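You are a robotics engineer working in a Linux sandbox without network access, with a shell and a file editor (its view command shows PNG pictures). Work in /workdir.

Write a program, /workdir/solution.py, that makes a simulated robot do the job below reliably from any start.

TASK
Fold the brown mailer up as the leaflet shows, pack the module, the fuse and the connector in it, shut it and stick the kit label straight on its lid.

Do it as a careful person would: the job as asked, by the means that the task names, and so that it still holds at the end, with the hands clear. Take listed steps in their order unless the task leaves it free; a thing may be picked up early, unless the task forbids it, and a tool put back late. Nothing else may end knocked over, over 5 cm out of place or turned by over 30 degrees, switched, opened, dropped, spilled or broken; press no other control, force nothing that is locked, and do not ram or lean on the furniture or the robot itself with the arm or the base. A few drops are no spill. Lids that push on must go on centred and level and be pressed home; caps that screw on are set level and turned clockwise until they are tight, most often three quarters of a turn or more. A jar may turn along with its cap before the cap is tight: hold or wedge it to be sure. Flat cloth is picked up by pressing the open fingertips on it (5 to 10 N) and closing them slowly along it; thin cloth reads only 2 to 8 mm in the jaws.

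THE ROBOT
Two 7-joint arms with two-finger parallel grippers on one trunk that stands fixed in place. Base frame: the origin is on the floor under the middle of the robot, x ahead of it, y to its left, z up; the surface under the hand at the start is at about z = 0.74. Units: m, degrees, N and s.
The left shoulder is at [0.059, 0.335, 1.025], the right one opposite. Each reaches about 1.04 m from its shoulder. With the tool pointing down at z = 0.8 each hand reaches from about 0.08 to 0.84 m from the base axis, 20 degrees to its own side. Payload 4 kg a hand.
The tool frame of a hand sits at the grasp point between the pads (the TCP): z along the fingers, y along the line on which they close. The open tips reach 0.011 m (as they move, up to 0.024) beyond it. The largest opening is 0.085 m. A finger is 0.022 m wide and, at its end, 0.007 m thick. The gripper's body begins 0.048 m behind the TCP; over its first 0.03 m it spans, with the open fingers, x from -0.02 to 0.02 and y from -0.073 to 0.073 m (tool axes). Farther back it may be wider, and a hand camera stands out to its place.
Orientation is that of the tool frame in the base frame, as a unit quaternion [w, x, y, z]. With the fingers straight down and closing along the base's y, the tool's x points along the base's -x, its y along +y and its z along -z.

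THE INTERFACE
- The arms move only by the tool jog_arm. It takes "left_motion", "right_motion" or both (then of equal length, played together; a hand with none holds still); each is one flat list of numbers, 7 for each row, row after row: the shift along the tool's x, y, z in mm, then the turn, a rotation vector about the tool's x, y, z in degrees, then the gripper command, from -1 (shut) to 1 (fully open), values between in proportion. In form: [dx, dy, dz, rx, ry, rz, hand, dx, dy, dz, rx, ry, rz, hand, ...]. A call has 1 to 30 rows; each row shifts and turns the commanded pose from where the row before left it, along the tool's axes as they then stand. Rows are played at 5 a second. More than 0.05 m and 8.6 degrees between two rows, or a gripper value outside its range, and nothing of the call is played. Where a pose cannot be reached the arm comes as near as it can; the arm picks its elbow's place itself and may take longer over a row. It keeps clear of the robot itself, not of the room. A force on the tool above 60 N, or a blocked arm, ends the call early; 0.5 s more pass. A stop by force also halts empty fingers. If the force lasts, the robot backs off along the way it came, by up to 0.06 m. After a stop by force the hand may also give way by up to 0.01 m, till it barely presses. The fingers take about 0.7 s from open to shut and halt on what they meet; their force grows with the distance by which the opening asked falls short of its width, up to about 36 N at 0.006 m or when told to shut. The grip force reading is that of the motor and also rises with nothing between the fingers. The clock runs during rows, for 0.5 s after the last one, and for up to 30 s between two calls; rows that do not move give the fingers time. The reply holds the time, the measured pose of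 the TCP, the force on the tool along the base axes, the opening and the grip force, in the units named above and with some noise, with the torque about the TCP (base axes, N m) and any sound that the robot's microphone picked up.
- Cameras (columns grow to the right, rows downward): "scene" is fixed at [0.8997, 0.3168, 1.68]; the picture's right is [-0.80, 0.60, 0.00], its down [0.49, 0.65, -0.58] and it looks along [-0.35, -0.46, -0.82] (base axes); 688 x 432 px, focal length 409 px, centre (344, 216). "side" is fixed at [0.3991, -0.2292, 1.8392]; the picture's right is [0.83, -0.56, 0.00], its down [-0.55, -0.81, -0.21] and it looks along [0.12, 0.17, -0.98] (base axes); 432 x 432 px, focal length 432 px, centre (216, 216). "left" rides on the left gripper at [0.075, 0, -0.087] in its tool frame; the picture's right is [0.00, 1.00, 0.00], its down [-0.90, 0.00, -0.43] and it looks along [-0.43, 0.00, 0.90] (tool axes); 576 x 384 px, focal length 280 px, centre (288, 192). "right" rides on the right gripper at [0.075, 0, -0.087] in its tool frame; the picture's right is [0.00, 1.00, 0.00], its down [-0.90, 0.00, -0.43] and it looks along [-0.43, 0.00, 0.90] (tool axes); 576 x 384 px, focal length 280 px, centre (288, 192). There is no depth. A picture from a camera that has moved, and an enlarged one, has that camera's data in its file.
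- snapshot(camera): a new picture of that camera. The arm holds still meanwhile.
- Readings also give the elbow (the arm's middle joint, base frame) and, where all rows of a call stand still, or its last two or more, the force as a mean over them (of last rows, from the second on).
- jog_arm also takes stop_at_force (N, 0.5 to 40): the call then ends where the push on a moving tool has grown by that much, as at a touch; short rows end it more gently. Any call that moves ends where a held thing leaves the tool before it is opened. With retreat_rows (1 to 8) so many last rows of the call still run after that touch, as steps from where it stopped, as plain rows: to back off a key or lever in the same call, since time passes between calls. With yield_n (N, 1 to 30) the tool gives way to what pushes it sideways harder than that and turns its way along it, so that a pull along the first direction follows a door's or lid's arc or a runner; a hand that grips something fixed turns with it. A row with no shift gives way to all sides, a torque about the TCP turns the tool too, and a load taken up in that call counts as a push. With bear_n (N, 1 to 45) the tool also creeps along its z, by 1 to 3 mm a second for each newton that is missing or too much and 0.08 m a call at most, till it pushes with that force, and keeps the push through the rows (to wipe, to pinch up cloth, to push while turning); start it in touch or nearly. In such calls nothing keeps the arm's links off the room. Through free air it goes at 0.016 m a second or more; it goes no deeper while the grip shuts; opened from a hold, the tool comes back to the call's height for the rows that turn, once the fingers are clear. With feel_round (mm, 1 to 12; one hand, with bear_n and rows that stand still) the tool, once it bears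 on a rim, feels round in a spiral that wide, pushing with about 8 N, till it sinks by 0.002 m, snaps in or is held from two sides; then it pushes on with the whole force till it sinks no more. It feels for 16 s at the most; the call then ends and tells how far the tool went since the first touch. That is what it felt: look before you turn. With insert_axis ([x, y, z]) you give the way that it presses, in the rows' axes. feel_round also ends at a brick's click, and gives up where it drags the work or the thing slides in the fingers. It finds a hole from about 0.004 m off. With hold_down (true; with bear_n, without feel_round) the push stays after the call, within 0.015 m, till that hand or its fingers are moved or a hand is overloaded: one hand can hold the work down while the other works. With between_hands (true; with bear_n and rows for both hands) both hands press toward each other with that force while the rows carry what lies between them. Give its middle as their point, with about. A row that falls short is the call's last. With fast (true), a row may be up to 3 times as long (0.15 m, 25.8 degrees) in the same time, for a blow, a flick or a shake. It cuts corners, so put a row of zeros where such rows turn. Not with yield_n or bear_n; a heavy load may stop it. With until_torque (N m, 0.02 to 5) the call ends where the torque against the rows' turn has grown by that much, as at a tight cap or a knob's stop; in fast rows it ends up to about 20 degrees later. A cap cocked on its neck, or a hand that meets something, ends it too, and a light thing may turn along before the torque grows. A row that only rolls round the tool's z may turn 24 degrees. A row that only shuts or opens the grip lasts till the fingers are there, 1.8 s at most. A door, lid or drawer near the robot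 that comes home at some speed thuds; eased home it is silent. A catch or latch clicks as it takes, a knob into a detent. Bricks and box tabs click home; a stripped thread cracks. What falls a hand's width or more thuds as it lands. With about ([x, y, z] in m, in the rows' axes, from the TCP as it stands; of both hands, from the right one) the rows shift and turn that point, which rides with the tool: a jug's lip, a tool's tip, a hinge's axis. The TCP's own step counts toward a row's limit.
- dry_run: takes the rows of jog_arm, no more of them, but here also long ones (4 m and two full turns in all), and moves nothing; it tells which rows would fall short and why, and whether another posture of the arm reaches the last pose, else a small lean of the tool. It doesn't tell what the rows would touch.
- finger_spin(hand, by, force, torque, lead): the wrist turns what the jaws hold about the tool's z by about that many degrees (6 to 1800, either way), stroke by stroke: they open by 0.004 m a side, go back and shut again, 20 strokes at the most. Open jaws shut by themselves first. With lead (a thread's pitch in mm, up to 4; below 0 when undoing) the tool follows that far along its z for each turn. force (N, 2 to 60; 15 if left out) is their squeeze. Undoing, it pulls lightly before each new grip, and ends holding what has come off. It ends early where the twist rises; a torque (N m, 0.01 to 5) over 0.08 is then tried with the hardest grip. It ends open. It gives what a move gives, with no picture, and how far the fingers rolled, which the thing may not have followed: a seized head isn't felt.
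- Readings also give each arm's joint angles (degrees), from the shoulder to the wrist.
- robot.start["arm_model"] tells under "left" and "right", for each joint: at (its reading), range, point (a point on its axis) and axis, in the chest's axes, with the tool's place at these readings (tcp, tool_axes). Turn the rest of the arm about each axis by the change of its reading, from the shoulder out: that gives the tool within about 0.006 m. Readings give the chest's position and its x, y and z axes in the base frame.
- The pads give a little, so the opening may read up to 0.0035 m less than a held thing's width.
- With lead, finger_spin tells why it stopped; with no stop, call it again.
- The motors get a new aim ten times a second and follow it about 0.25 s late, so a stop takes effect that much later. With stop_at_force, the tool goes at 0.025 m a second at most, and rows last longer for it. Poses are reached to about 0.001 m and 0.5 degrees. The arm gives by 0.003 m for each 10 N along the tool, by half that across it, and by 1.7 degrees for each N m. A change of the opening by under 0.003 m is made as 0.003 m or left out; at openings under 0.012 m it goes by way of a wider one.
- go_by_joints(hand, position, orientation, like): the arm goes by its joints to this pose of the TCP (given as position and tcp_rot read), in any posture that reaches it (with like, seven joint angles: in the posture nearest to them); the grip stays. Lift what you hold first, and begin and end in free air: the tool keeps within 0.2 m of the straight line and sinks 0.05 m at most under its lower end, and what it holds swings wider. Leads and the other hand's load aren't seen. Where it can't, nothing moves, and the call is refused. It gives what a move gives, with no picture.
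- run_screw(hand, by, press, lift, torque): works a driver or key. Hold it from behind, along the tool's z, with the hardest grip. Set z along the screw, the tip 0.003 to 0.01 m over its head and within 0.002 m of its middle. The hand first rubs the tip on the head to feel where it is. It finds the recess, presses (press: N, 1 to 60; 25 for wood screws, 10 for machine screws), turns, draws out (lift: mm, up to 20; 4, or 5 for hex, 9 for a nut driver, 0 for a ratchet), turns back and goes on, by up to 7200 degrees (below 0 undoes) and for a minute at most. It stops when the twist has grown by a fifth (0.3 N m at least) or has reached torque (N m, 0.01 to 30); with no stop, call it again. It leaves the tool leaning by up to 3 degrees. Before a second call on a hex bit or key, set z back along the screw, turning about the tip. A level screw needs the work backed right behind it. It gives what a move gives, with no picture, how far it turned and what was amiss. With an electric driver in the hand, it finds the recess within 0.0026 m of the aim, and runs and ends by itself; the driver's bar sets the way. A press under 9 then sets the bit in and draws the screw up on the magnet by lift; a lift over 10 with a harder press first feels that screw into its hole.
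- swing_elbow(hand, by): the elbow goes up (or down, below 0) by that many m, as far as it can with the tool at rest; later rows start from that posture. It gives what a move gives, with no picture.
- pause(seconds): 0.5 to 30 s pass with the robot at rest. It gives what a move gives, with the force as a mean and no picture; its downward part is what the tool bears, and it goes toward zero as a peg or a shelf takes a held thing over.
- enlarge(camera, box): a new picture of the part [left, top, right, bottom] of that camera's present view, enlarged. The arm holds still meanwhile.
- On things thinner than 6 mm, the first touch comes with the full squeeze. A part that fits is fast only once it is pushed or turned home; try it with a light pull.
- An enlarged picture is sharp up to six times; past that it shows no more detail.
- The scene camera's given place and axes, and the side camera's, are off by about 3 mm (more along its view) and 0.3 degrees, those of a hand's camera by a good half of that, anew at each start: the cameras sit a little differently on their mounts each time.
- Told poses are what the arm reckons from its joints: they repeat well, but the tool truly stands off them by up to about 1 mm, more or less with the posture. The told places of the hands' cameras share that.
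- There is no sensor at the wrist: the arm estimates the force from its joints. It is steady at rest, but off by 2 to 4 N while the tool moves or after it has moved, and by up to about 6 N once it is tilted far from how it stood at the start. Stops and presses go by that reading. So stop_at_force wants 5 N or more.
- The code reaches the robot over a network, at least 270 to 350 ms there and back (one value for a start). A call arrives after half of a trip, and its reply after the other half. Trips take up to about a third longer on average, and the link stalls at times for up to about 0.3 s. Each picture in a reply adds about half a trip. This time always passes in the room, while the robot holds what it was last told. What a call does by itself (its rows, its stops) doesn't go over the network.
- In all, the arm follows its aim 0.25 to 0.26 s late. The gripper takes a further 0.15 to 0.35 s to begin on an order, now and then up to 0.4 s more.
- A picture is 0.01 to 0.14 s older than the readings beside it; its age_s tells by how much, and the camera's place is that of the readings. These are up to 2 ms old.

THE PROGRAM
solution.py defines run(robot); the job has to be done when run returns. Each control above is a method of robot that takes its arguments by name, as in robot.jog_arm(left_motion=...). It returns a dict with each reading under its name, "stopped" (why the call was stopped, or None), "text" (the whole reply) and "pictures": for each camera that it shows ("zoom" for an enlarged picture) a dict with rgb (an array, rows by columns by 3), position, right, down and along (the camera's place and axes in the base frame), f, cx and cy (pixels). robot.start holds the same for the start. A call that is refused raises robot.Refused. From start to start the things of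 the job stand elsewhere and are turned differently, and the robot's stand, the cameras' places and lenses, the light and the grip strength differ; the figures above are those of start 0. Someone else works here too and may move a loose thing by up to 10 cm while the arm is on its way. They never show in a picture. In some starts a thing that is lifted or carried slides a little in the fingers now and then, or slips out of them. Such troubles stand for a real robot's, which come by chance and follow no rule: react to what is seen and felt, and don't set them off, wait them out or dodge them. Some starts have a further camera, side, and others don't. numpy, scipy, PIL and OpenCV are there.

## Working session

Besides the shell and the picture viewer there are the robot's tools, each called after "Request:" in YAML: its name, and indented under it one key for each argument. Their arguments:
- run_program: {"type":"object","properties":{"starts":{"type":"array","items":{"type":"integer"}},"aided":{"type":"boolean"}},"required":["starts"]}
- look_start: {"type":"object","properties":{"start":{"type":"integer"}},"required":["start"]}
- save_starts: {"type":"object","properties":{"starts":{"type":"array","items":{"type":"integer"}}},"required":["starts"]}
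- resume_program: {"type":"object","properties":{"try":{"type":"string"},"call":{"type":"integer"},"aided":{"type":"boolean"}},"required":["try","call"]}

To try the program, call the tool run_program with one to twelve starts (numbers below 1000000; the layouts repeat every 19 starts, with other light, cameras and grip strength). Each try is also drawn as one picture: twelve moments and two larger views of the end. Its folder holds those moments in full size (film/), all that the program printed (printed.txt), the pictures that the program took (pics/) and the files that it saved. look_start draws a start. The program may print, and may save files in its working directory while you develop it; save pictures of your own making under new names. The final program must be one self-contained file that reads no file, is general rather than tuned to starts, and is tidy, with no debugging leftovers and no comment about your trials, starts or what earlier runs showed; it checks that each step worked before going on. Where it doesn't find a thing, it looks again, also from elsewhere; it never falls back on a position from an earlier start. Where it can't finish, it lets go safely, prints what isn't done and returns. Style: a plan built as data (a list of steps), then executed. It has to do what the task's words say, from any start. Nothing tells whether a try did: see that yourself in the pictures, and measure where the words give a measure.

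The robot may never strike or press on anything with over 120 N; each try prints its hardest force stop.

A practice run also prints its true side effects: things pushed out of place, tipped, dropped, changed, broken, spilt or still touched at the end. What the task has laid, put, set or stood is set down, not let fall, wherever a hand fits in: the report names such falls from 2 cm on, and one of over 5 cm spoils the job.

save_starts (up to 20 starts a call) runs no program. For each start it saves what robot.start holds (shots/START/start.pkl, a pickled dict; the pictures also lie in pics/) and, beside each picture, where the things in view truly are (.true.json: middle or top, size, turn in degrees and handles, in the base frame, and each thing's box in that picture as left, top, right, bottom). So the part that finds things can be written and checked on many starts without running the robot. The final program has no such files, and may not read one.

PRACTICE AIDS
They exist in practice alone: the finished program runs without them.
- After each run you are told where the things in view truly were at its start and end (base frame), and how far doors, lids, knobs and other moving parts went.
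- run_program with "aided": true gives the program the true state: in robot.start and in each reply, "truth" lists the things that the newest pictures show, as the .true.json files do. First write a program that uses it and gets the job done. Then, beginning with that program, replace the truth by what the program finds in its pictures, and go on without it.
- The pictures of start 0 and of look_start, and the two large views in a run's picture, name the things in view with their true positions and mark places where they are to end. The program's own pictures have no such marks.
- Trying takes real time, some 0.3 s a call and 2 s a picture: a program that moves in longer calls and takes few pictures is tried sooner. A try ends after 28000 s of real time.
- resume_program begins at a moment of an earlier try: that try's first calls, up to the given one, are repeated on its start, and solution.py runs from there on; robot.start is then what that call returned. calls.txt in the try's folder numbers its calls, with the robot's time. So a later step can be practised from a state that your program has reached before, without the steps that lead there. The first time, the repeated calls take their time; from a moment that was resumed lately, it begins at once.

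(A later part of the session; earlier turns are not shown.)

Request:
run_program:
  starts: [9,16,22,13,14,15,19,24,25,31]
  aided: true

```text
start 9: the program ran to its end; ended at 1319 s after 540 calls; force stops 0; side effects: none; picture: runs/079_start9/film.png
truly, at the start (base frame, m): brown mailer middle [0.461, -0.043, 0.741], turned 141.0 degrees; module middle [0.5, 0.316, 0.749], turned -69.0 degrees; brown mailer inside top [0.459, -0.046, 0.743], turned 141.0 degrees; fuse middle [0.397, 0.313, 0.75], turned -158.0 degrees; connector middle [0.555, 0.176, 0.751], turned -126.0 degrees; kit label middle [0.324, -0.421, 0.815], turned -55.0 degrees; brown mailer back wall middle [0.407, -0.109, 0.741], turned to -0.0 degrees (shut 90.0, open 0.0); brown mailer left back ear middle [0.494, -0.179, 0.741], turned to 0.0 degrees (shut 90.0, open 0.0); brown mailer lid middle [0.354, -0.173, 0.741], turned to -0.0 degrees (shut 90.0, open 0.0); brown mailer left outer wall middle [0.554, -0.119, 0.741], turned to -0.0 degrees (shut 90.0, open 0.0); brown mailer left lid wing middle [0.431, -0.238, 0.741], turned to 0.0 degrees (shut 90.0, open 0.0); brown mailer left wall top middle [0.579, -0.139, 0.741], turned to 0.0 degrees (shut 90.0, open 0.0); brown mailer right front ear middle [0.428, 0.094, 0.741], turned to -0.0 degrees (shut 90.0, open 0.0); brown mailer right back ear middle [0.321, -0.036, 0.741], turned to 0.0 degrees (shut 90.0, open 0.0); brown mailer front wall middle [0.515, 0.023, 0.741], turned to 0.0 degrees (shut 90.0, open 0.0); brown mailer left inner wall middle [0.603, -0.16, 0.741], turned to 0.0 degrees (shut 90.0, open 0.0)
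truly, at the end (base frame, m): brown mailer middle [0.47, -0.018, 0.741], turned 91.0 degrees; brown mailer inside top [0.466, -0.018, 0.743], turned 91.0 degrees; fuse middle [0.466, -0.071, 0.753], turned -177.0 degrees; connector middle [0.467, 0.036, 0.754], turned 179.0 degrees; kit label middle [0.324, -0.421, 0.815], turned -55.0 degrees; label feeder middle [0.364, -0.393, 0.777], turned -55.0 degrees; green plug middle [0.356, -0.688, 0.746], turned -90.0 degrees; brown mailer left back ear middle [0.44, -0.106, 0.769], turned to 89.7 degrees (shut 90.0, open 0.0); brown mailer left wall top middle [0.471, -0.106, 0.799], turned to 92.5 degrees (shut 90.0, open 0.0); brown mailer left outer wall middle [0.471, -0.109, 0.771], turned to 89.5 degrees (shut 90.0, open 0.0); brown mailer left inner wall middle [0.471, -0.102, 0.771], turned to 86.8 degrees (shut 90.0, open 0.0); brown mailer left lid wing middle [0.47, -0.096, 0.776], turned to 93.0 degrees (shut 90.0, open 0.0); brown mailer left front ear middle [0.503, -0.105, 0.769], turned to 89.5 degrees (shut 90.0, open 0.0); green plug middle [0.356, -0.732, 0.746], turned -90.0 degrees; brown mailer back wall middle [0.414, -0.019, 0.771], turned to 90.9 degrees (shut 90.0, open 0.0); green lead middle [0.499, -0.71, 0.743]
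truly, parts that move: brown mailer back wall turns from 90 (shut) to 0 (open) degrees: -0 at the start, -0 to 149.3 on the way, 90.9 at the end; brown mailer left back ear turns from 90 (shut) to 0 (open) degrees: 0 at the start, -38.3 to 159.6 on the way, 89.7 at the end; brown mailer lid turns from 90 (shut) to 0 (open) degrees: -0 at the start, -20.3 to 91.5 on the way, 91.5 at the end; brown mailer left outer wall turns from 90 (shut) to 0 (open) degrees: -0 at the start, -0 to 90.5 on the way, 89.5 at the end; brown mailer left lid wing turns from 90 (shut) to 0 (open) degrees: 0 at the start, -1.5 to 156.3 on the way, 93 at the end; brown mailer left wall top turns from 90 (shut) to 0 (open) degrees: 0 at the start, 0 to 99.1 on the way, 92.5 at the end; brown mailer right front ear turns from 90 (shut) to 0 (open) degrees: -0 at the start, -52 to 154.9 on the way, 89.5 at the end; brown mailer right back ear turns from 90 (shut) to 0 (open) degrees: 0 at the start, -38.3 to 155.5 on the way, 89.5 at the end
19 trouble: the left hand can't reach its pose
19 trouble: the left hand can't reach its pose
19 trouble: the left hand can't reach its pose

start 16: the program ran to its end; ended at 1284 s after 488 calls; force stops 0; side effects: none; picture: runs/079_start16/film.png
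truly, at the start (base frame, m): brown mailer middle [0.354, 0.114, 0.741], turned -107.0 degrees; module middle [0.381, 0.504, 0.749], turned 46.0 degrees; brown mailer inside top [0.358, 0.112, 0.743], turned -107.0 degrees; fuse middle [0.305, 0.36, 0.75], turned 29.0 degrees; connector middle [0.51, 0.33, 0.751], turned 156.0 degrees; kit label middle [0.28, -0.229, 0.815], turned -113.0 degrees; brown mailer right back ear middle [0.401, -0.019, 0.741], turned to 0.0 degrees (shut 90.0, open 0.0); brown mailer right outer wall middle [0.318, -0.001, 0.741], turned to -0.0 degrees (shut 90.0, open 0.0); brown mailer right wall top middle [0.308, -0.032, 0.741], turned to 0.0 degrees (shut 90.0, open 0.0); brown mailer right inner wall middle [0.299, -0.062, 0.741], turned to 0.0 degrees (shut 90.0, open 0.0); brown mailer back wall middle [0.436, 0.088, 0.741], turned to -0.0 degrees (shut 90.0, open 0.0); brown mailer right lid wing middle [0.486, -0.034, 0.741], turned to 0.0 degrees (shut 90.0, open 0.0); brown mailer right front ear middle [0.24, 0.032, 0.741], turned to -0.0 degrees (shut 90.0, open 0.0); brown mailer lid middle [0.516, 0.063, 0.741], turned to -0.0 degrees (shut 90.0, open 0.0); brown mailer front wall middle [0.273, 0.139, 0.741], turned to 0.0 degrees (shut 90.0, open 0.0); label feeder middle [0.324, -0.248, 0.777], turned -113.0 degrees
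truly, at the end (base frame, m): brown mailer middle [0.421, 0.044, 0.741], turned 102.0 degrees; module middle [0.424, 0.044, 0.752], turned 13.0 degrees; brown mailer inside top [0.417, 0.043, 0.743], turned 102.0 degrees; fuse middle [0.433, -0.011, 0.753], turned 13.0 degrees; connector middle [0.413, 0.095, 0.754], turned -168.0 degrees; kit label middle [0.286, -0.227, 0.815], turned -117.0 degrees; brown mailer left lid wing middle [0.436, -0.033, 0.821], turned to 93.4 degrees (shut 90.0, open 0.0); brown mailer tuck flap middle [0.47, 0.054, 0.873], turned to 44.1 degrees (shut 90.0, open 0.0); brown mailer left wall top middle [0.439, -0.042, 0.799], turned to 92.8 degrees (shut 90.0, open 0.0); brown mailer lid middle [0.406, 0.041, 0.837], turned to 47.3 degrees (shut 90.0, open 0.0); brown mailer left outer wall middle [0.439, -0.045, 0.771], turned to 89.5 degrees (shut 90.0, open 0.0); brown mailer left back ear middle [0.408, -0.048, 0.769], turned to 89.5 degrees (shut 90.0, open 0.0); brown mailer left inner wall middle [0.438, -0.038, 0.771], turned to 86.5 degrees (shut 90.0, open 0.0); brown mailer left front ear middle [0.47, -0.035, 0.769], turned to 89.5 degrees (shut 90.0, open 0.0); label feeder middle [0.328, -0.249, 0.777], turned -117.0 degrees; brown mailer back wall middle [0.366, 0.033, 0.771], turned to 90.4 degrees (shut 90.0, open 0.0)
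truly, parts that move: brown mailer right back ear turns from 90 (shut) to 0 (open) degrees: 0 at the start, -37.5 to 153.4 on the way, 89.5 at the end; brown mailer right outer wall turns from 90 (shut) to 0 (open) degrees: -0 at the start, -0 to 90.5 on the way, 89.5 at the end; brown mailer right wall top turns from 90 (shut) to 0 (open) degrees: 0 at the start, 0 to 98.7 on the way, 93.2 at the end; brown mailer right inner wall turns from 90 (shut) to 0 (open) degrees: 0 at the start, 0 to 99.7 on the way, 85.8 at the end; brown mailer back wall turns from 90 (shut) to 0 (open) degrees: -0 at the start, -0 to 149.1 on the way, 90.4 at the end; brown mailer right lid wing turns from 90 (shut) to 0 (open) degrees: 0 at the start, -5.8 to 153.8 on the way, 91.4 at the end; brown mailer right front ear turns from 90 (shut) to 0 (open) degrees: -0 at the start, -57 to 155 on the way, 89.5 at the end; brown mailer lid turns from 90 (shut) to 0 (open) degrees: -0 at the start, -19.4 to 78.5 on the way, 47.3 at the end
1 trouble: the connector isn't in the fingers
14 trouble: the connector isn't in the fingers
18 trouble: the lid stands at 49 degrees
18 trouble: the mailer doesn't look as it should
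18 trouble: the mailer doesn't look as it should

start 22: the program ran to its end; ended at 248 s after 91 calls; force stops 0; side effects: bx box is still touched; picture: runs/079_start22/film.png
truly, at the start (base frame, m): brown mailer middle [0.531, -0.097, 0.741], turned -99.0 degrees; module middle [0.511, 0.222, 0.749], turned 53.0 degrees; brown mailer inside top [0.535, -0.098, 0.743], turned -99.0 degrees; fuse middle [0.581, 0.363, 0.75], turned 25.0 degrees; connector middle [0.666, 0.167, 0.751], turned 119.0 degrees; kit label middle [0.495, -0.454, 0.815], turned -119.0 degrees; brown mailer right outer wall middle [0.512, -0.215, 0.741], turned to -0.0 degrees (shut 90.0, open 0.0); brown mailer right wall top middle [0.507, -0.247, 0.741], turned to 0.0 degrees (shut 90.0, open 0.0); brown mailer right front ear middle [0.43, -0.194, 0.741], turned to -0.0 degrees (shut 90.0, open 0.0); brown mailer right inner wall middle [0.502, -0.279, 0.741], turned to 0.0 degrees (shut 90.0, open 0.0); brown mailer right back ear middle [0.597, -0.221, 0.741], turned to 0.0 degrees (shut 90.0, open 0.0); brown mailer front wall middle [0.447, -0.083, 0.741], turned to 0.0 degrees (shut 90.0, open 0.0); brown mailer back wall middle [0.616, -0.111, 0.741], turned to -0.0 degrees (shut 90.0, open 0.0); brown mailer right lid wing middle [0.683, -0.224, 0.741], turned to 0.0 degrees (shut 90.0, open 0.0); brown mailer lid middle [0.699, -0.124, 0.741], turned to -0.0 degrees (shut 90.0, open 0.0); brown mailer left outer wall middle [0.551, 0.021, 0.741], turned to -0.0 degrees (shut 90.0, open 0.0)
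truly, at the end (base frame, m): brown mailer middle [0.426, -0.023, 0.752], turned 179.0 degrees; module middle [0.511, 0.222, 0.749], turned 53.0 degrees; brown mailer inside top [0.425, -0.027, 0.753], turned 179.0 degrees; fuse middle [0.581, 0.363, 0.75], turned 25.0 degrees; connector middle [0.666, 0.167, 0.751], turned 119.0 degrees; kit label middle [0.495, -0.454, 0.815], turned -119.0 degrees; brown mailer back wall middle [0.415, -0.083, 0.779], turned to 83.6 degrees (shut 90.0, open 0.0); brown mailer right outer wall middle [0.313, -0.02, 0.711], turned to -0.7 degrees (shut 90.0, open 0.0); brown mailer right back ear middle [0.311, -0.088, 0.739], turned to -18.4 degrees (shut 90.0, open 0.0); brown mailer right wall top middle [0.283, -0.019, 0.7], turned to 0.1 degrees (shut 90.0, open 0.0); brown mailer front wall middle [0.428, 0.062, 0.753], turned to 0.4 degrees (shut 90.0, open 0.0); brown mailer right front ear middle [0.322, 0.064, 0.715], turned to -0.0 degrees (shut 90.0, open 0.0); brown mailer right lid wing middle [0.291, -0.092, 0.824], turned to -0.1 degrees (shut 90.0, open 0.0); brown mailer lid middle [0.387, -0.094, 0.857], turned to -2.4 degrees (shut 90.0, open 0.0); brown mailer right inner wall middle [0.253, -0.018, 0.689], turned to -0.0 degrees (shut 90.0, open 0.0); brown mailer left back ear middle [0.52, -0.093, 0.814], turned to -18.4 degrees (shut 90.0, open 0.0)
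truly, parts that move: brown mailer right outer wall turns from 90 (shut) to 0 (open) degrees: -0 at the start, -1.1 to -0 on the way, -0.7 at the end; brown mailer right wall top turns from 90 (shut) to 0 (open) degrees: 0 at the start, 0 to 0.1 on the way, 0.1 at the end; brown mailer right front ear turns from 90 (shut) to 0 (open) degrees: -0 at the start, -0 to -0 on the way, -0 at the end; brown mailer right inner wall turns from 90 (shut) to 0 (open) degrees: 0 at the start, 0 to 0 on the way, -0 at the end; brown mailer right back ear turns from 90 (shut) to 0 (open) degrees: 0 at the start, -37.2 to 0 on the way, -18.4 at the end; brown mailer front wall turns from 90 (shut) to 0 (open) degrees: 0 at the start, 0 to 0.4 on the way, 0.4 at the end; brown mailer back wall turns from 90 (shut) to 0 (open) degrees: -0 at the start, -0.1 to 149 on the way, 83.6 at the end; brown mailer right lid wing turns from 90 (shut) to 0 (open) degrees: 0 at the start, -0.1 to 0 on the way, -0.1 at the end
4 trouble: the right hand found nothing to bear on
4 trouble: the right hand found nothing to bear on
4 trouble: the right hand found nothing to bear on

start 13: the program ran to its end; ended at 1260 s after 475 calls; force stops 0; side effects: none; picture: runs/079_start13/film.png
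truly, at the start (base frame, m): brown mailer middle [0.527, 0.026, 0.741], turned -45.0 degrees; module middle [0.497, 0.41, 0.749], turned 43.0 degrees; brown mailer inside top [0.529, 0.029, 0.743], turned -45.0 degrees; fuse middle [0.492, 0.294, 0.75], turned 167.0 degrees; connector middle [0.594, 0.303, 0.751], turned 148.0 degrees; kit label middle [0.444, -0.363, 0.815], turned -94.0 degrees; brown mailer right front ear middle [0.547, -0.113, 0.741], turned to -0.0 degrees (shut 90.0, open 0.0); brown mailer right outer wall middle [0.612, -0.059, 0.741], turned to -0.0 degrees (shut 90.0, open 0.0); brown mailer front wall middle [0.467, -0.035, 0.741], turned to 0.0 degrees (shut 90.0, open 0.0); brown mailer right wall top middle [0.635, -0.081, 0.741], turned to 0.0 degrees (shut 90.0, open 0.0); brown mailer right inner wall middle [0.658, -0.104, 0.741], turned to 0.0 degrees (shut 90.0, open 0.0); brown mailer left lid wing middle [0.575, 0.218, 0.741], turned to 0.0 degrees (shut 90.0, open 0.0); brown mailer left back ear middle [0.506, 0.165, 0.741], turned to 0.0 degrees (shut 90.0, open 0.0); label feeder middle [0.492, -0.366, 0.777], turned -94.0 degrees; brown mailer right back ear middle [0.666, 0.007, 0.741], turned to 0.0 degrees (shut 90.0, open 0.0); brown mailer left front ear middle [0.388, 0.045, 0.741], turned to -0.0 degrees (shut 90.0, open 0.0)
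truly, at the end (base frame, m): brown mailer middle [0.521, 0.056, 0.741], turned 91.0 degrees; module middle [0.519, 0.053, 0.752], turned 1.0 degrees; brown mailer inside top [0.517, 0.056, 0.743], turned 91.0 degrees; fuse middle [0.519, 0.001, 0.753], turned -177.0 degrees; connector middle [0.516, 0.109, 0.754], turned -180.0 degrees; kit label middle [0.517, 0.053, 0.799], turned -88.0 degrees; label feeder middle [0.492, -0.366, 0.777], turned -94.0 degrees; brown mailer right wall top middle [0.52, 0.144, 0.799], turned to 90.9 degrees (shut 90.0, open 0.0); brown mailer right back ear middle [0.489, 0.143, 0.769], turned to 89.5 degrees (shut 90.0, open 0.0); brown mailer right outer wall middle [0.52, 0.147, 0.771], turned to 89.5 degrees (shut 90.0, open 0.0); brown mailer right lid wing middle [0.52, 0.135, 0.776], turned to 91.3 degrees (shut 90.0, open 0.0); brown mailer right inner wall middle [0.52, 0.14, 0.771], turned to 88.4 degrees (shut 90.0, open 0.0); green plug middle [0.406, -0.638, 0.746], turned -90.0 degrees; brown mailer right front ear middle [0.552, 0.144, 0.769], turned to 89.5 degrees (shut 90.0, open 0.0); green plug middle [0.406, -0.682, 0.746], turned -90.0 degrees; brown mailer lid middle [0.521, 0.056, 0.797], turned to 91.2 degrees (shut 90.0, open 0.0)
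truly, parts that move: brown mailer right front ear turns from 90 (shut) to 0 (open) degrees: -0 at the start, -60.9 to 155.2 on the way, 89.5 at the end; brown mailer right outer wall turns from 90 (shut) to 0 (open) degrees: -0 at the start, -0 to 90.6 on the way, 89.5 at the end; brown mailer front wall turns from 90 (shut) to 0 (open) degrees: 0 at the start, 0 to 155.6 on the way, 89.3 at the end; brown mailer right wall top turns from 90 (shut) to 0 (open) degrees: 0 at the start, 0 to 98.5 on the way, 90.9 at the end; brown mailer right inner wall turns from 90 (shut) to 0 (open) degrees: 0 at the start, 0 to 108.1 on the way, 88.4 at the end; brown mailer left lid wing turns from 90 (shut) to 0 (open) degrees: 0 at the start, -1.4 to 157.4 on the way, 93.6 at the end; brown mailer left back ear turns from 90 (shut) to 0 (open) degrees: 0 at the start, -36.2 to 158.4 on the way, 89.5 at the end; brown mailer right back ear turns from 90 (shut) to 0 (open) degrees: 0 at the start, -36.2 to 154.4 on the way, 89.5 at the end

start 14: the program ran to its end; ended at 1278 s after 482 calls; force stops 0; side effects: none; picture: runs/079_start14/film.png
truly, at the start (base frame, m): brown mailer middle [0.533, 0.072, 0.741], turned -111.0 degrees; module middle [0.692, 0.407, 0.749], turned 132.0 degrees; brown mailer inside top [0.537, 0.071, 0.743], turned -111.0 degrees; fuse middle [0.501, 0.385, 0.75], turned 21.0 degrees; connector middle [0.438, 0.29, 0.751], turned 9.0 degrees; kit label middle [0.447, -0.357, 0.815], turned -109.0 degrees; brown mailer right front ear middle [0.414, -0.002, 0.741], turned to -0.0 degrees (shut 90.0, open 0.0); brown mailer right wall top middle [0.478, -0.07, 0.741], turned to 0.0 degrees (shut 90.0, open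 0.0); brown mailer right inner wall middle [0.466, -0.099, 0.741], turned to 0.0 degrees (shut 90.0, open 0.0); brown mailer left front ear middle [0.496, 0.208, 0.741], turned to -0.0 degrees (shut 90.0, open 0.0); brown mailer right outer wall middle [0.49, -0.04, 0.741], turned to -0.0 degrees (shut 90.0, open 0.0); brown mailer left inner wall middle [0.6, 0.244, 0.741], turned to 0.0 degrees (shut 90.0, open 0.0); brown mailer left wall top middle [0.589, 0.214, 0.741], turned to 0.0 degrees (shut 90.0, open 0.0); brown mailer front wall middle [0.454, 0.103, 0.741], turned to 0.0 degrees (shut 90.0, open 0.0); brown mailer left outer wall middle [0.577, 0.184, 0.741], turned to -0.0 degrees (shut 90.0, open 0.0); brown mailer right back ear middle [0.571, -0.063, 0.741], turned to 0.0 degrees (shut 90.0, open 0.0)
truly, at the end (base frame, m): brown mailer middle [0.522, 0.045, 0.741], turned 89.0 degrees; module middle [0.522, 0.043, 0.752], turned 179.0 degrees; brown mailer inside top [0.518, 0.046, 0.743], turned 89.0 degrees; connector middle [0.526, 0.098, 0.754], turned -3.0 degrees; kit label middle [0.522, 0.045, 0.799], turned -90.0 degrees; label feeder middle [0.492, -0.373, 0.777], turned -109.0 degrees; brown mailer right wall top middle [0.523, 0.133, 0.799], turned to 93.0 degrees (shut 90.0, open 0.0); brown mailer right back ear middle [0.492, 0.133, 0.769], turned to 89.5 degrees (shut 90.0, open 0.0); brown mailer right outer wall middle [0.523, 0.136, 0.771], turned to 89.5 degrees (shut 90.0, open 0.0); brown mailer right lid wing middle [0.523, 0.124, 0.776], turned to 93.1 degrees (shut 90.0, open 0.0); brown mailer right inner wall middle [0.523, 0.129, 0.771], turned to 86.2 degrees (shut 90.0, open 0.0); brown mailer right front ear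 middle [0.555, 0.133, 0.77], turned to 89.5 degrees (shut 90.0, open 0.0); green plug middle [0.456, -0.688, 0.746], turned -90.0 degrees; brown mailer back wall middle [0.466, 0.046, 0.771], turned to 91.2 degrees (shut 90.0, open 0.0); brown mailer lid middle [0.522, 0.045, 0.797], turned to 91.2 degrees (shut 90.0, open 0.0); brown mailer left wall top middle [0.521, -0.042, 0.799], turned to 91.0 degrees (shut 90.0, open 0.0)
truly, parts that move: brown mailer right front ear turns from 90 (shut) to 0 (open) degrees: -0 at the start, -54.6 to 155.9 on the way, 89.5 at the end; brown mailer right wall top turns from 90 (shut) to 0 (open) degrees: 0 at the start, 0 to 98.7 on the way, 93 at the end; brown mailer right inner wall turns from 90 (shut) to 0 (open) degrees: 0 at the start, 0 to 99.9 on the way, 86.2 at the end; brown mailer left front ear turns from 90 (shut) to 0 (open) degrees: -0 at the start, -54.6 to 153.4 on the way, 89.5 at the end; brown mailer right outer wall turns from 90 (shut) to 0 (open) degrees: -0 at the start, -0 to 90.6 on the way, 89.5 at the end; brown mailer left inner wall turns from 90 (shut) to 0 (open) degrees: 0 at the start, 0 to 98.9 on the way, 88.2 at the end; brown mailer left wall top turns from 90 (shut) to 0 (open) degrees: 0 at the start, 0 to 97.8 on the way, 91 at the end; brown mailer front wall turns from 90 (shut) to 0 (open) degrees: 0 at the start, 0 to 153.7 on the way, 89.2 at the end

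start 15: the program ran to its end; ended at 1288 s after 509 calls; force stops 0; side effects: bx label is still touched; picture: runs/079_start15/film.png
truly, at the start (base frame, m): brown mailer middle [0.462, -0.095, 0.741], turned 67.0 degrees; module middle [0.409, 0.411, 0.749], turned 168.0 degrees; brown mailer inside top [0.458, -0.094, 0.743], turned 67.0 degrees; fuse middle [0.362, 0.254, 0.75], turned -119.0 degrees; connector middle [0.475, 0.176, 0.751], turned 127.0 degrees; kit label middle [0.437, -0.381, 0.815], turned -82.0 degrees; brown mailer left front ear middle [0.495, -0.232, 0.741], turned to -0.0 degrees (shut 90.0, open 0.0); brown mailer front wall middle [0.54, -0.129, 0.741], turned to 0.0 degrees (shut 90.0, open 0.0); brown mailer left outer wall middle [0.415, -0.206, 0.741], turned to -0.0 degrees (shut 90.0, open 0.0); label feeder middle [0.484, -0.374, 0.777], turned -82.0 degrees; brown mailer left wall top middle [0.402, -0.236, 0.741], turned to 0.0 degrees (shut 90.0, open 0.0); brown mailer left inner wall middle [0.389, -0.265, 0.741], turned to 0.0 degrees (shut 90.0, open 0.0); brown mailer left back ear middle [0.34, -0.166, 0.741], turned to 0.0 degrees (shut 90.0, open 0.0); brown mailer right inner wall middle [0.534, 0.074, 0.741], turned to 0.0 degrees (shut 90.0, open 0.0); brown mailer back wall middle [0.383, -0.062, 0.741], turned to -0.0 degrees (shut 90.0, open 0.0); brown mailer right front ear middle [0.583, -0.025, 0.741], turned to -0.0 degrees (shut 90.0, open 0.0)
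truly, at the end (base frame, m): brown mailer middle [0.404, 0.04, 0.741], turned 90.0 degrees; module middle [0.401, 0.037, 0.752], turned 180.0 degrees; brown mailer inside top [0.4, 0.04, 0.743], turned 90.0 degrees; fuse middle [0.4, -0.014, 0.753], turned -179.0 degrees; connector middle [0.401, 0.093, 0.754], turned 176.0 degrees; kit label middle [0.426, -0.378, 0.918], turned -83.0 degrees; label feeder middle [0.484, -0.374, 0.777], turned -82.0 degrees; brown mailer left wall top middle [0.403, -0.047, 0.799], turned to 92.4 degrees (shut 90.0, open 0.0); brown mailer left outer wall middle [0.403, -0.051, 0.771], turned to 89.6 degrees (shut 90.0, open 0.0); brown mailer left lid wing middle [0.403, -0.038, 0.776], turned to 92.3 degrees (shut 90.0, open 0.0); brown mailer left inner wall middle [0.403, -0.043, 0.771], turned to 86.9 degrees (shut 90.0, open 0.0); brown mailer left back ear middle [0.372, -0.047, 0.769], turned to 90.0 degrees (shut 90.0, open 0.0); brown mailer left front ear middle [0.435, -0.047, 0.769], turned to 89.8 degrees (shut 90.0, open 0.0); brown mailer lid middle [0.403, 0.04, 0.797], turned to 91.4 degrees (shut 90.0, open 0.0); brown mailer back wall middle [0.348, 0.041, 0.771], turned to 91.0 degrees (shut 90.0, open 0.0); brown mailer front wall middle [0.46, 0.04, 0.77], turned to 89.4 degrees (shut 90.0, open 0.0)
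truly, parts that move: brown mailer left front ear turns from 90 (shut) to 0 (open) degrees: -0 at the start, -54.7 to 154.5 on the way, 89.8 at the end; brown mailer front wall turns from 90 (shut) to 0 (open) degrees: 0 at the start, 0 to 153.7 on the way, 89.4 at the end; brown mailer left outer wall turns from 90 (shut) to 0 (open) degrees: -0 at the start, -0 to 90.6 on the way, 89.6 at the end; brown mailer left wall top turns from 90 (shut) to 0 (open) degrees: 0 at the start, 0 to 98.7 on the way, 92.4 at the end; brown mailer left inner wall turns from 90 (shut) to 0 (open) degrees: 0 at the start, 0 to 110.4 on the way, 86.9 at the end; brown mailer left back ear turns from 90 (shut) to 0 (open) degrees: 0 at the start, -42.7 to 159.7 on the way, 90 at the end; brown mailer right inner wall turns from 90 (shut) to 0 (open) degrees: 0 at the start, 0 to 108 on the way, 86.1 at the end; brown mailer back wall turns from 90 (shut) to 0 (open) degrees: -0 at the start, -0 to 150.4 on the way, 91 at the end
19 trouble: the right hand can't reach its pose
19 trouble: the right hand can't reach its pose
19 trouble: the right hand can't reach its pose

start 19: the program ran to its end; ended at 1260 s after 479 calls; force stops 0; side effects: none; picture: runs/079_start19/film.png
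truly, at the start (base frame, m): brown mailer middle [0.513, -0.129, 0.741], turned -67.0 degrees; module middle [0.537, 0.188, 0.749], turned -176.0 degrees; brown mailer inside top [0.517, -0.127, 0.743], turned -67.0 degrees; fuse middle [0.585, 0.272, 0.75], turned 85.0 degrees; connector middle [0.705, 0.144, 0.751], turned -105.0 degrees; kit label middle [0.488, -0.444, 0.815], turned -123.0 degrees; brown mailer right front ear middle [0.479, -0.265, 0.741], turned to -0.0 degrees (shut 90.0, open 0.0); brown mailer right outer wall middle [0.559, -0.24, 0.741], turned to -0.0 degrees (shut 90.0, open 0.0); brown mailer front wall middle [0.435, -0.162, 0.741], turned to 0.0 degrees (shut 90.0, open 0.0); brown mailer right wall top middle [0.572, -0.27, 0.741], turned to 0.0 degrees (shut 90.0, open 0.0); brown mailer right inner wall middle [0.584, -0.299, 0.741], turned to 0.0 degrees (shut 90.0, open 0.0); brown mailer right back ear middle [0.634, -0.2, 0.741], turned to 0.0 degrees (shut 90.0, open 0.0); brown mailer back wall middle [0.592, -0.096, 0.741], turned to -0.0 degrees (shut 90.0, open 0.0); brown mailer left inner wall middle [0.442, 0.041, 0.741], turned to 0.0 degrees (shut 90.0, open 0.0); brown mailer left back ear middle [0.548, 0.007, 0.741], turned to 0.0 degrees (shut 90.0, open 0.0); brown mailer left wall top middle [0.455, 0.012, 0.741], turned to 0.0 degrees (shut 90.0, open 0.0)
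truly, at the end (base frame, m): brown mailer middle [0.508, 0.004, 0.741], turned 90.0 degrees; module middle [0.506, 0.001, 0.752], turned -179.0 degrees; brown mailer inside top [0.504, 0.004, 0.743], turned 90.0 degrees; fuse middle [0.506, -0.05, 0.753], turned -179.0 degrees; connector middle [0.504, 0.056, 0.754], turned 180.0 degrees; kit label middle [0.505, 0.005, 0.799], turned -89.0 degrees; label feeder middle [0.528, -0.47, 0.777], turned -123.0 degrees; brown mailer right wall top middle [0.507, 0.091, 0.8], turned to 89.5 degrees (shut 90.0, open 0.0); brown mailer left wall top middle [0.508, -0.084, 0.799], turned to 92.4 degrees (shut 90.0, open 0.0); brown mailer right back ear middle [0.476, 0.091, 0.769], turned to 89.5 degrees (shut 90.0, open 0.0); brown mailer right outer wall middle [0.507, 0.095, 0.771], turned to 89.5 degrees (shut 90.0, open 0.0); brown mailer left back ear middle [0.477, -0.084, 0.769], turned to 89.5 degrees (shut 90.0, open 0.0); brown mailer right inner wall middle [0.507, 0.087, 0.771], turned to 89.8 degrees (shut 90.0, open 0.0); brown mailer right lid wing middle [0.507, 0.082, 0.776], turned to 92.1 degrees (shut 90.0, open 0.0); brown mailer left outer wall middle [0.508, -0.087, 0.771], turned to 89.5 degrees (shut 90.0, open 0.0); brown mailer left inner wall middle [0.508, -0.08, 0.771], turned to 86.8 degrees (shut 90.0, open 0.0)
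truly, parts that move: brown mailer right front ear turns from 90 (shut) to 0 (open) degrees: -0 at the start, -37.4 to 153.5 on the way, 89.5 at the end; brown mailer right outer wall turns from 90 (shut) to 0 (open) degrees: -0 at the start, -0 to 90.5 on the way, 89.5 at the end; brown mailer front wall turns from 90 (shut) to 0 (open) degrees: 0 at the start, 0 to 149.2 on the way, 89.2 at the end; brown mailer right wall top turns from 90 (shut) to 0 (open) degrees: 0 at the start, 0 to 98.8 on the way, 89.5 at the end; brown mailer right inner wall turns from 90 (shut) to 0 (open) degrees: 0 at the start, 0 to 109.2 on the way, 89.8 at the end; brown mailer right back ear turns from 90 (shut) to 0 (open) degrees: 0 at the start, -38.3 to 155.4 on the way, 89.5 at the end; brown mailer back wall turns from 90 (shut) to 0 (open) degrees: -0 at the start, -0 to 149.3 on the way, 91.2 at the end; brown mailer left inner wall turns from 90 (shut) to 0 (open) degrees: 0 at the start, 0 to 110.4 on the way, 86.8 at the end

start 24: the program ran to its end; ended at 1262 s after 491 calls; force stops 0; side effects: none; picture: runs/079_start24/film.png
truly, at the start (base frame, m): brown mailer middle [0.288, 0.003, 0.741], turned -88.0 degrees; module middle [0.372, 0.314, 0.749], turned 131.0 degrees; brown mailer inside top [0.292, 0.003, 0.743], turned -88.0 degrees; fuse middle [0.484, 0.216, 0.75], turned -40.0 degrees; connector middle [0.501, 0.307, 0.751], turned 129.0 degrees; kit label middle [0.458, -0.321, 0.815], turned -124.0 degrees; brown mailer right lid wing middle [0.462, -0.092, 0.741], turned to 0.0 degrees (shut 90.0, open 0.0); brown mailer tuck flap middle [0.538, 0.011, 0.741], turned to -0.0 degrees (shut 90.0, open 0.0); brown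 mailer lid middle [0.458, 0.009, 0.741], turned to -0.0 degrees (shut 90.0, open 0.0); brown mailer right back ear middle [0.376, -0.106, 0.741], turned to 0.0 degrees (shut 90.0, open 0.0); leaflet middle [0.772, 0.037, 0.873], turned -91.0 degrees; brown mailer back wall middle [0.374, 0.006, 0.741], turned to -0.0 degrees (shut 90.0, open 0.0); brown mailer left lid wing middle [0.455, 0.109, 0.741], turned to 0.0 degrees (shut 90.0, open 0.0); label feeder middle [0.498, -0.348, 0.777], turned -124.0 degrees; brown mailer right outer wall middle [0.292, -0.117, 0.741], turned to -0.0 degrees (shut 90.0, open 0.0); brown mailer right wall top middle [0.294, -0.149, 0.741], turned to 0.0 degrees (shut 90.0, open 0.0)
truly, at the end (base frame, m): brown mailer middle [0.402, 0.056, 0.741], turned 90.0 degrees; module middle [0.399, 0.053, 0.752], turned -180.0 degrees; brown mailer inside top [0.398, 0.056, 0.743], turned 90.0 degrees; fuse middle [0.399, 0.002, 0.753], turned 2.0 degrees; connector middle [0.399, 0.108, 0.754], turned 178.0 degrees; kit label middle [0.398, 0.052, 0.799], turned -90.0 degrees; label feeder middle [0.498, -0.348, 0.777], turned -124.0 degrees; brown mailer right wall top middle [0.401, 0.143, 0.799], turned to 93.5 degrees (shut 90.0, open 0.0); brown mailer right outer wall middle [0.401, 0.147, 0.771], turned to 89.5 degrees (shut 90.0, open 0.0); brown mailer right lid wing middle [0.401, 0.134, 0.776], turned to 92.0 degrees (shut 90.0, open 0.0); brown mailer right inner wall middle [0.401, 0.139, 0.771], turned to 85.8 degrees (shut 90.0, open 0.0); brown mailer lid middle [0.401, 0.056, 0.797], turned to 91.2 degrees (shut 90.0, open 0.0); brown mailer back wall middle [0.346, 0.055, 0.771], turned to 91.2 degrees (shut 90.0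, open 0.0); brown mailer left wall top middle [0.402, -0.032, 0.799], turned to 92.8 degrees (shut 90.0, open 0.0); brown mailer front wall middle [0.459, 0.056, 0.77], turned to 89.2 degrees (shut 90.0, open 0.0); brown mailer tuck flap middle [0.456, 0.056, 0.769], turned to 88.4 degrees (shut 90.0, open 0.0)
truly, parts that move: brown mailer right lid wing turns from 90 (shut) to 0 (open) degrees: 0 at the start, -5.6 to 154.8 on the way, 92 at the end; brown mailer tuck flap turns from 90 (shut) to 0 (open) degrees: -0 at the start, -0.4 to 117.3 on the way, 88.4 at the end; brown mailer lid turns from 90 (shut) to 0 (open) degrees: -0 at the start, -20.2 to 91.3 on the way, 91.2 at the end; brown mailer right back ear turns from 90 (shut) to 0 (open) degrees: 0 at the start, -37.3 to 153.4 on the way, 89.5 at the end; brown mailer back wall turns from 90 (shut) to 0 (open) degrees: -0 at the start, -0 to 149.1 on the way, 91.2 at the end; brown mailer left lid wing turns from 90 (shut) to 0 (open) degrees: 0 at the start, -1.4 to 157 on the way, 93.4 at the end; brown mailer right outer wall turns from 90 (shut) to 0 (open) degrees: -0 at the start, -0 to 90.5 on the way, 89.5 at the end; brown mailer right wall top turns from 90 (shut) to 0 (open) degrees: 0 at the start, 0 to 98 on the way, 93.5 at the end

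start 25: the program ran to its end; ended at 1257 s after 487 calls; force stops 0; side effects: none; picture: runs/079_start25/film.png
truly, at the start (base frame, m): brown mailer middle [0.419, 0.086, 0.741], turned -116.0 degrees; module middle [0.575, 0.405, 0.749], turned -168.0 degrees; brown mailer inside top [0.422, 0.084, 0.743], turned -116.0 degrees; fuse middle [0.515, 0.331, 0.75], turned -153.0 degrees; connector middle [0.632, 0.279, 0.751], turned -178.0 degrees; kit label middle [0.522, -0.324, 0.815], turned -66.0 degrees; brown mailer left inner wall middle [0.5, 0.251, 0.741], turned to 0.0 degrees (shut 90.0, open 0.0); brown mailer left wall top middle [0.486, 0.223, 0.741], turned to 0.0 degrees (shut 90.0, open 0.0); brown mailer left outer wall middle [0.472, 0.194, 0.741], turned to -0.0 degrees (shut 90.0, open 0.0); brown mailer left front ear middle [0.393, 0.224, 0.741], turned to -0.0 degrees (shut 90.0, open 0.0); brown mailer left back ear middle [0.544, 0.15, 0.741], turned to 0.0 degrees (shut 90.0, open 0.0); brown mailer right outer wall middle [0.366, -0.022, 0.741], turned to -0.0 degrees (shut 90.0, open 0.0); brown mailer right wall top middle [0.352, -0.051, 0.741], turned to 0.0 degrees (shut 90.0, open 0.0); brown mailer right inner wall middle [0.338, -0.079, 0.741], turned to 0.0 degrees (shut 90.0, open 0.0); brown mailer right back ear middle [0.445, -0.052, 0.741], turned to 0.0 degrees (shut 90.0, open 0.0); brown mailer right front ear middle [0.294, 0.022, 0.741], turned to -0.0 degrees (shut 90.0, open 0.0)
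truly, at the end (base frame, m): brown mailer middle [0.411, 0.038, 0.741], turned 89.0 degrees; module middle [0.409, 0.036, 0.752], turned 180.0 degrees; brown mailer inside top [0.407, 0.038, 0.743], turned 89.0 degrees; fuse middle [0.408, -0.016, 0.753], turned -179.0 degrees; connector middle [0.408, 0.091, 0.754], turned 177.0 degrees; kit label middle [0.41, 0.038, 0.799], turned -89.0 degrees; label feeder middle [0.566, -0.304, 0.777], turned -66.0 degrees; brown mailer right wall top middle [0.412, 0.125, 0.799], turned to 93.6 degrees (shut 90.0, open 0.0); green plug middle [0.356, -0.588, 0.746], turned -90.0 degrees; brown mailer right outer wall middle [0.412, 0.129, 0.771], turned to 89.5 degrees (shut 90.0, open 0.0); brown mailer right back ear middle [0.381, 0.125, 0.769], turned to 89.5 degrees (shut 90.0, open 0.0); brown mailer right inner wall middle [0.412, 0.121, 0.771], turned to 85.7 degrees (shut 90.0, open 0.0); brown mailer right lid wing middle [0.411, 0.116, 0.776], turned to 92.8 degrees (shut 90.0, open 0.0); brown mailer right front ear middle [0.444, 0.125, 0.77], turned to 89.5 degrees (shut 90.0, open 0.0); green plug middle [0.356, -0.632, 0.746], turned -90.0 degrees; green lead middle [0.499, -0.61, 0.743]
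truly, parts that move: brown mailer left inner wall turns from 90 (shut) to 0 (open) degrees: 0 at the start, 0 to 103.2 on the way, 86.7 at the end; brown mailer left wall top turns from 90 (shut) to 0 (open) degrees: 0 at the start, 0 to 98.5 on the way, 92.6 at the end; brown mailer left outer wall turns from 90 (shut) to 0 (open) degrees: -0 at the start, -0 to 90.6 on the way, 89.5 at the end; brown mailer left front ear turns from 90 (shut) to 0 (open) degrees: -0 at the start, -61.1 to 155.2 on the way, 89.5 at the end; brown mailer left back ear turns from 90 (shut) to 0 (open) degrees: 0 at the start, -40.3 to 158.9 on the way, 89.5 at the end; brown mailer right outer wall turns from 90 (shut) to 0 (open) degrees: -0 at the start, -0 to 90.5 on the way, 89.5 at the end; brown mailer right wall top turns from 90 (shut) to 0 (open) degrees: 0 at the start, 0 to 98.6 on the way, 93.6 at the end; brown mailer right inner wall turns from 90 (shut) to 0 (open) degrees: 0 at the start, 0 to 100.3 on the way, 85.7 at the end

start 31: the program ran to its end; ended at 1237 s after 478 calls; force stops 0; side effects: none; picture: runs/079_start31/film.png
truly, at the start (base frame, m): brown mailer middle [0.342, 0.019, 0.741], turned -81.0 degrees; module middle [0.39, 0.364, 0.749], turned -174.0 degrees; brown mailer inside top [0.346, 0.02, 0.743], turned -81.0 degrees; fuse middle [0.551, 0.325, 0.75], turned 159.0 degrees; connector middle [0.47, 0.302, 0.751], turned -73.0 degrees; kit label middle [0.293, -0.362, 0.815], turned -51.0 degrees; brown mailer right back ear middle [0.443, -0.078, 0.741], turned to 0.0 degrees (shut 90.0, open 0.0); brown mailer right lid wing middle [0.526, -0.053, 0.741], turned to 0.0 degrees (shut 90.0, open 0.0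); brown mailer right outer wall middle [0.361, -0.099, 0.741], turned to -0.0 degrees (shut 90.0, open 0.0); brown mailer right wall top middle [0.366, -0.131, 0.741], turned to 0.0 degrees (shut 90.0, open 0.0); brown mailer back wall middle [0.427, 0.033, 0.741], turned to -0.0 degrees (shut 90.0, open 0.0); brown mailer right inner wall middle [0.371, -0.162, 0.741], turned to 0.0 degrees (shut 90.0, open 0.0); brown mailer lid middle [0.509, 0.046, 0.741], turned to -0.0 degrees (shut 90.0, open 0.0); brown mailer right front ear middle [0.277, -0.105, 0.741], turned to -0.0 degrees (shut 90.0, open 0.0); brown mailer tuck flap middle [0.589, 0.059, 0.741], turned to -0.0 degrees (shut 90.0, open 0.0); leaflet middle [0.744, 0.001, 0.873], turned -90.0 degrees
truly, at the end (base frame, m): brown mailer middle [0.474, -0.036, 0.741], turned 92.0 degrees; module middle [0.473, -0.037, 0.752], turned -178.0 degrees; brown mailer inside top [0.47, -0.036, 0.743], turned 92.0 degrees; fuse middle [0.472, -0.089, 0.753], turned -178.0 degrees; connector middle [0.476, 0.018, 0.754], turned 1.0 degrees; kit label middle [0.473, -0.038, 0.799], turned -88.0 degrees; label feeder middle [0.331, -0.332, 0.777], turned -51.0 degrees; brown mailer left wall top middle [0.477, -0.124, 0.799], turned to 91.9 degrees (shut 90.0, open 0.0); brown mailer left back ear middle [0.446, -0.124, 0.769], turned to 89.5 degrees (shut 90.0, open 0.0); brown mailer left outer wall middle [0.477, -0.127, 0.771], turned to 89.5 degrees (shut 90.0, open 0.0); brown mailer left lid wing middle [0.476, -0.115, 0.776], turned to 91.2 degrees (shut 90.0, open 0.0); brown mailer left inner wall middle [0.477, -0.12, 0.771], turned to 87.4 degrees (shut 90.0, open 0.0); brown mailer left front ear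 middle [0.509, -0.122, 0.769], turned to 89.5 degrees (shut 90.0, open 0.0); green plug middle [0.306, -0.638, 0.746], turned -90.0 degrees; green lead middle [0.449, -0.66, 0.743]; brown mailer right wall top middle [0.472, 0.052, 0.8], turned to 86.9 degrees (shut 90.0, open 0.0)
truly, parts that move: brown mailer right back ear turns from 90 (shut) to 0 (open) degrees: 0 at the start, -36.6 to 152.3 on the way, 89.5 at the end; brown mailer right lid wing turns from 90 (shut) to 0 (open) degrees: 0 at the start, -6.6 to 153.3 on the way, 90.9 at the end; brown mailer right outer wall turns from 90 (shut) to 0 (open) degrees: -0 at the start, -0 to 90.6 on the way, 89.5 at the end; brown mailer right wall top turns from 90 (shut) to 0 (open) degrees: 0 at the start, -0.1 to 98.3 on the way, 86.9 at the end; brown mailer back wall turns from 90 (shut) to 0 (open) degrees: -0 at the start, -0 to 148.9 on the way, 91.1 at the end; brown mailer right inner wall turns from 90 (shut) to 0 (open) degrees: 0 at the start, 0 to 110.7 on the way, 92.4 at the end; brown mailer lid turns from 90 (shut) to 0 (open) degrees: -0 at the start, -19.4 to 91.4 on the way, 91.3 at the end; brown mailer right front ear turns from 90 (shut) to 0 (open) degrees: -0 at the start, -55.9 to 156.9 on the way, 89.5 at the end
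13 trouble: the fuse isn't in the fingers
```

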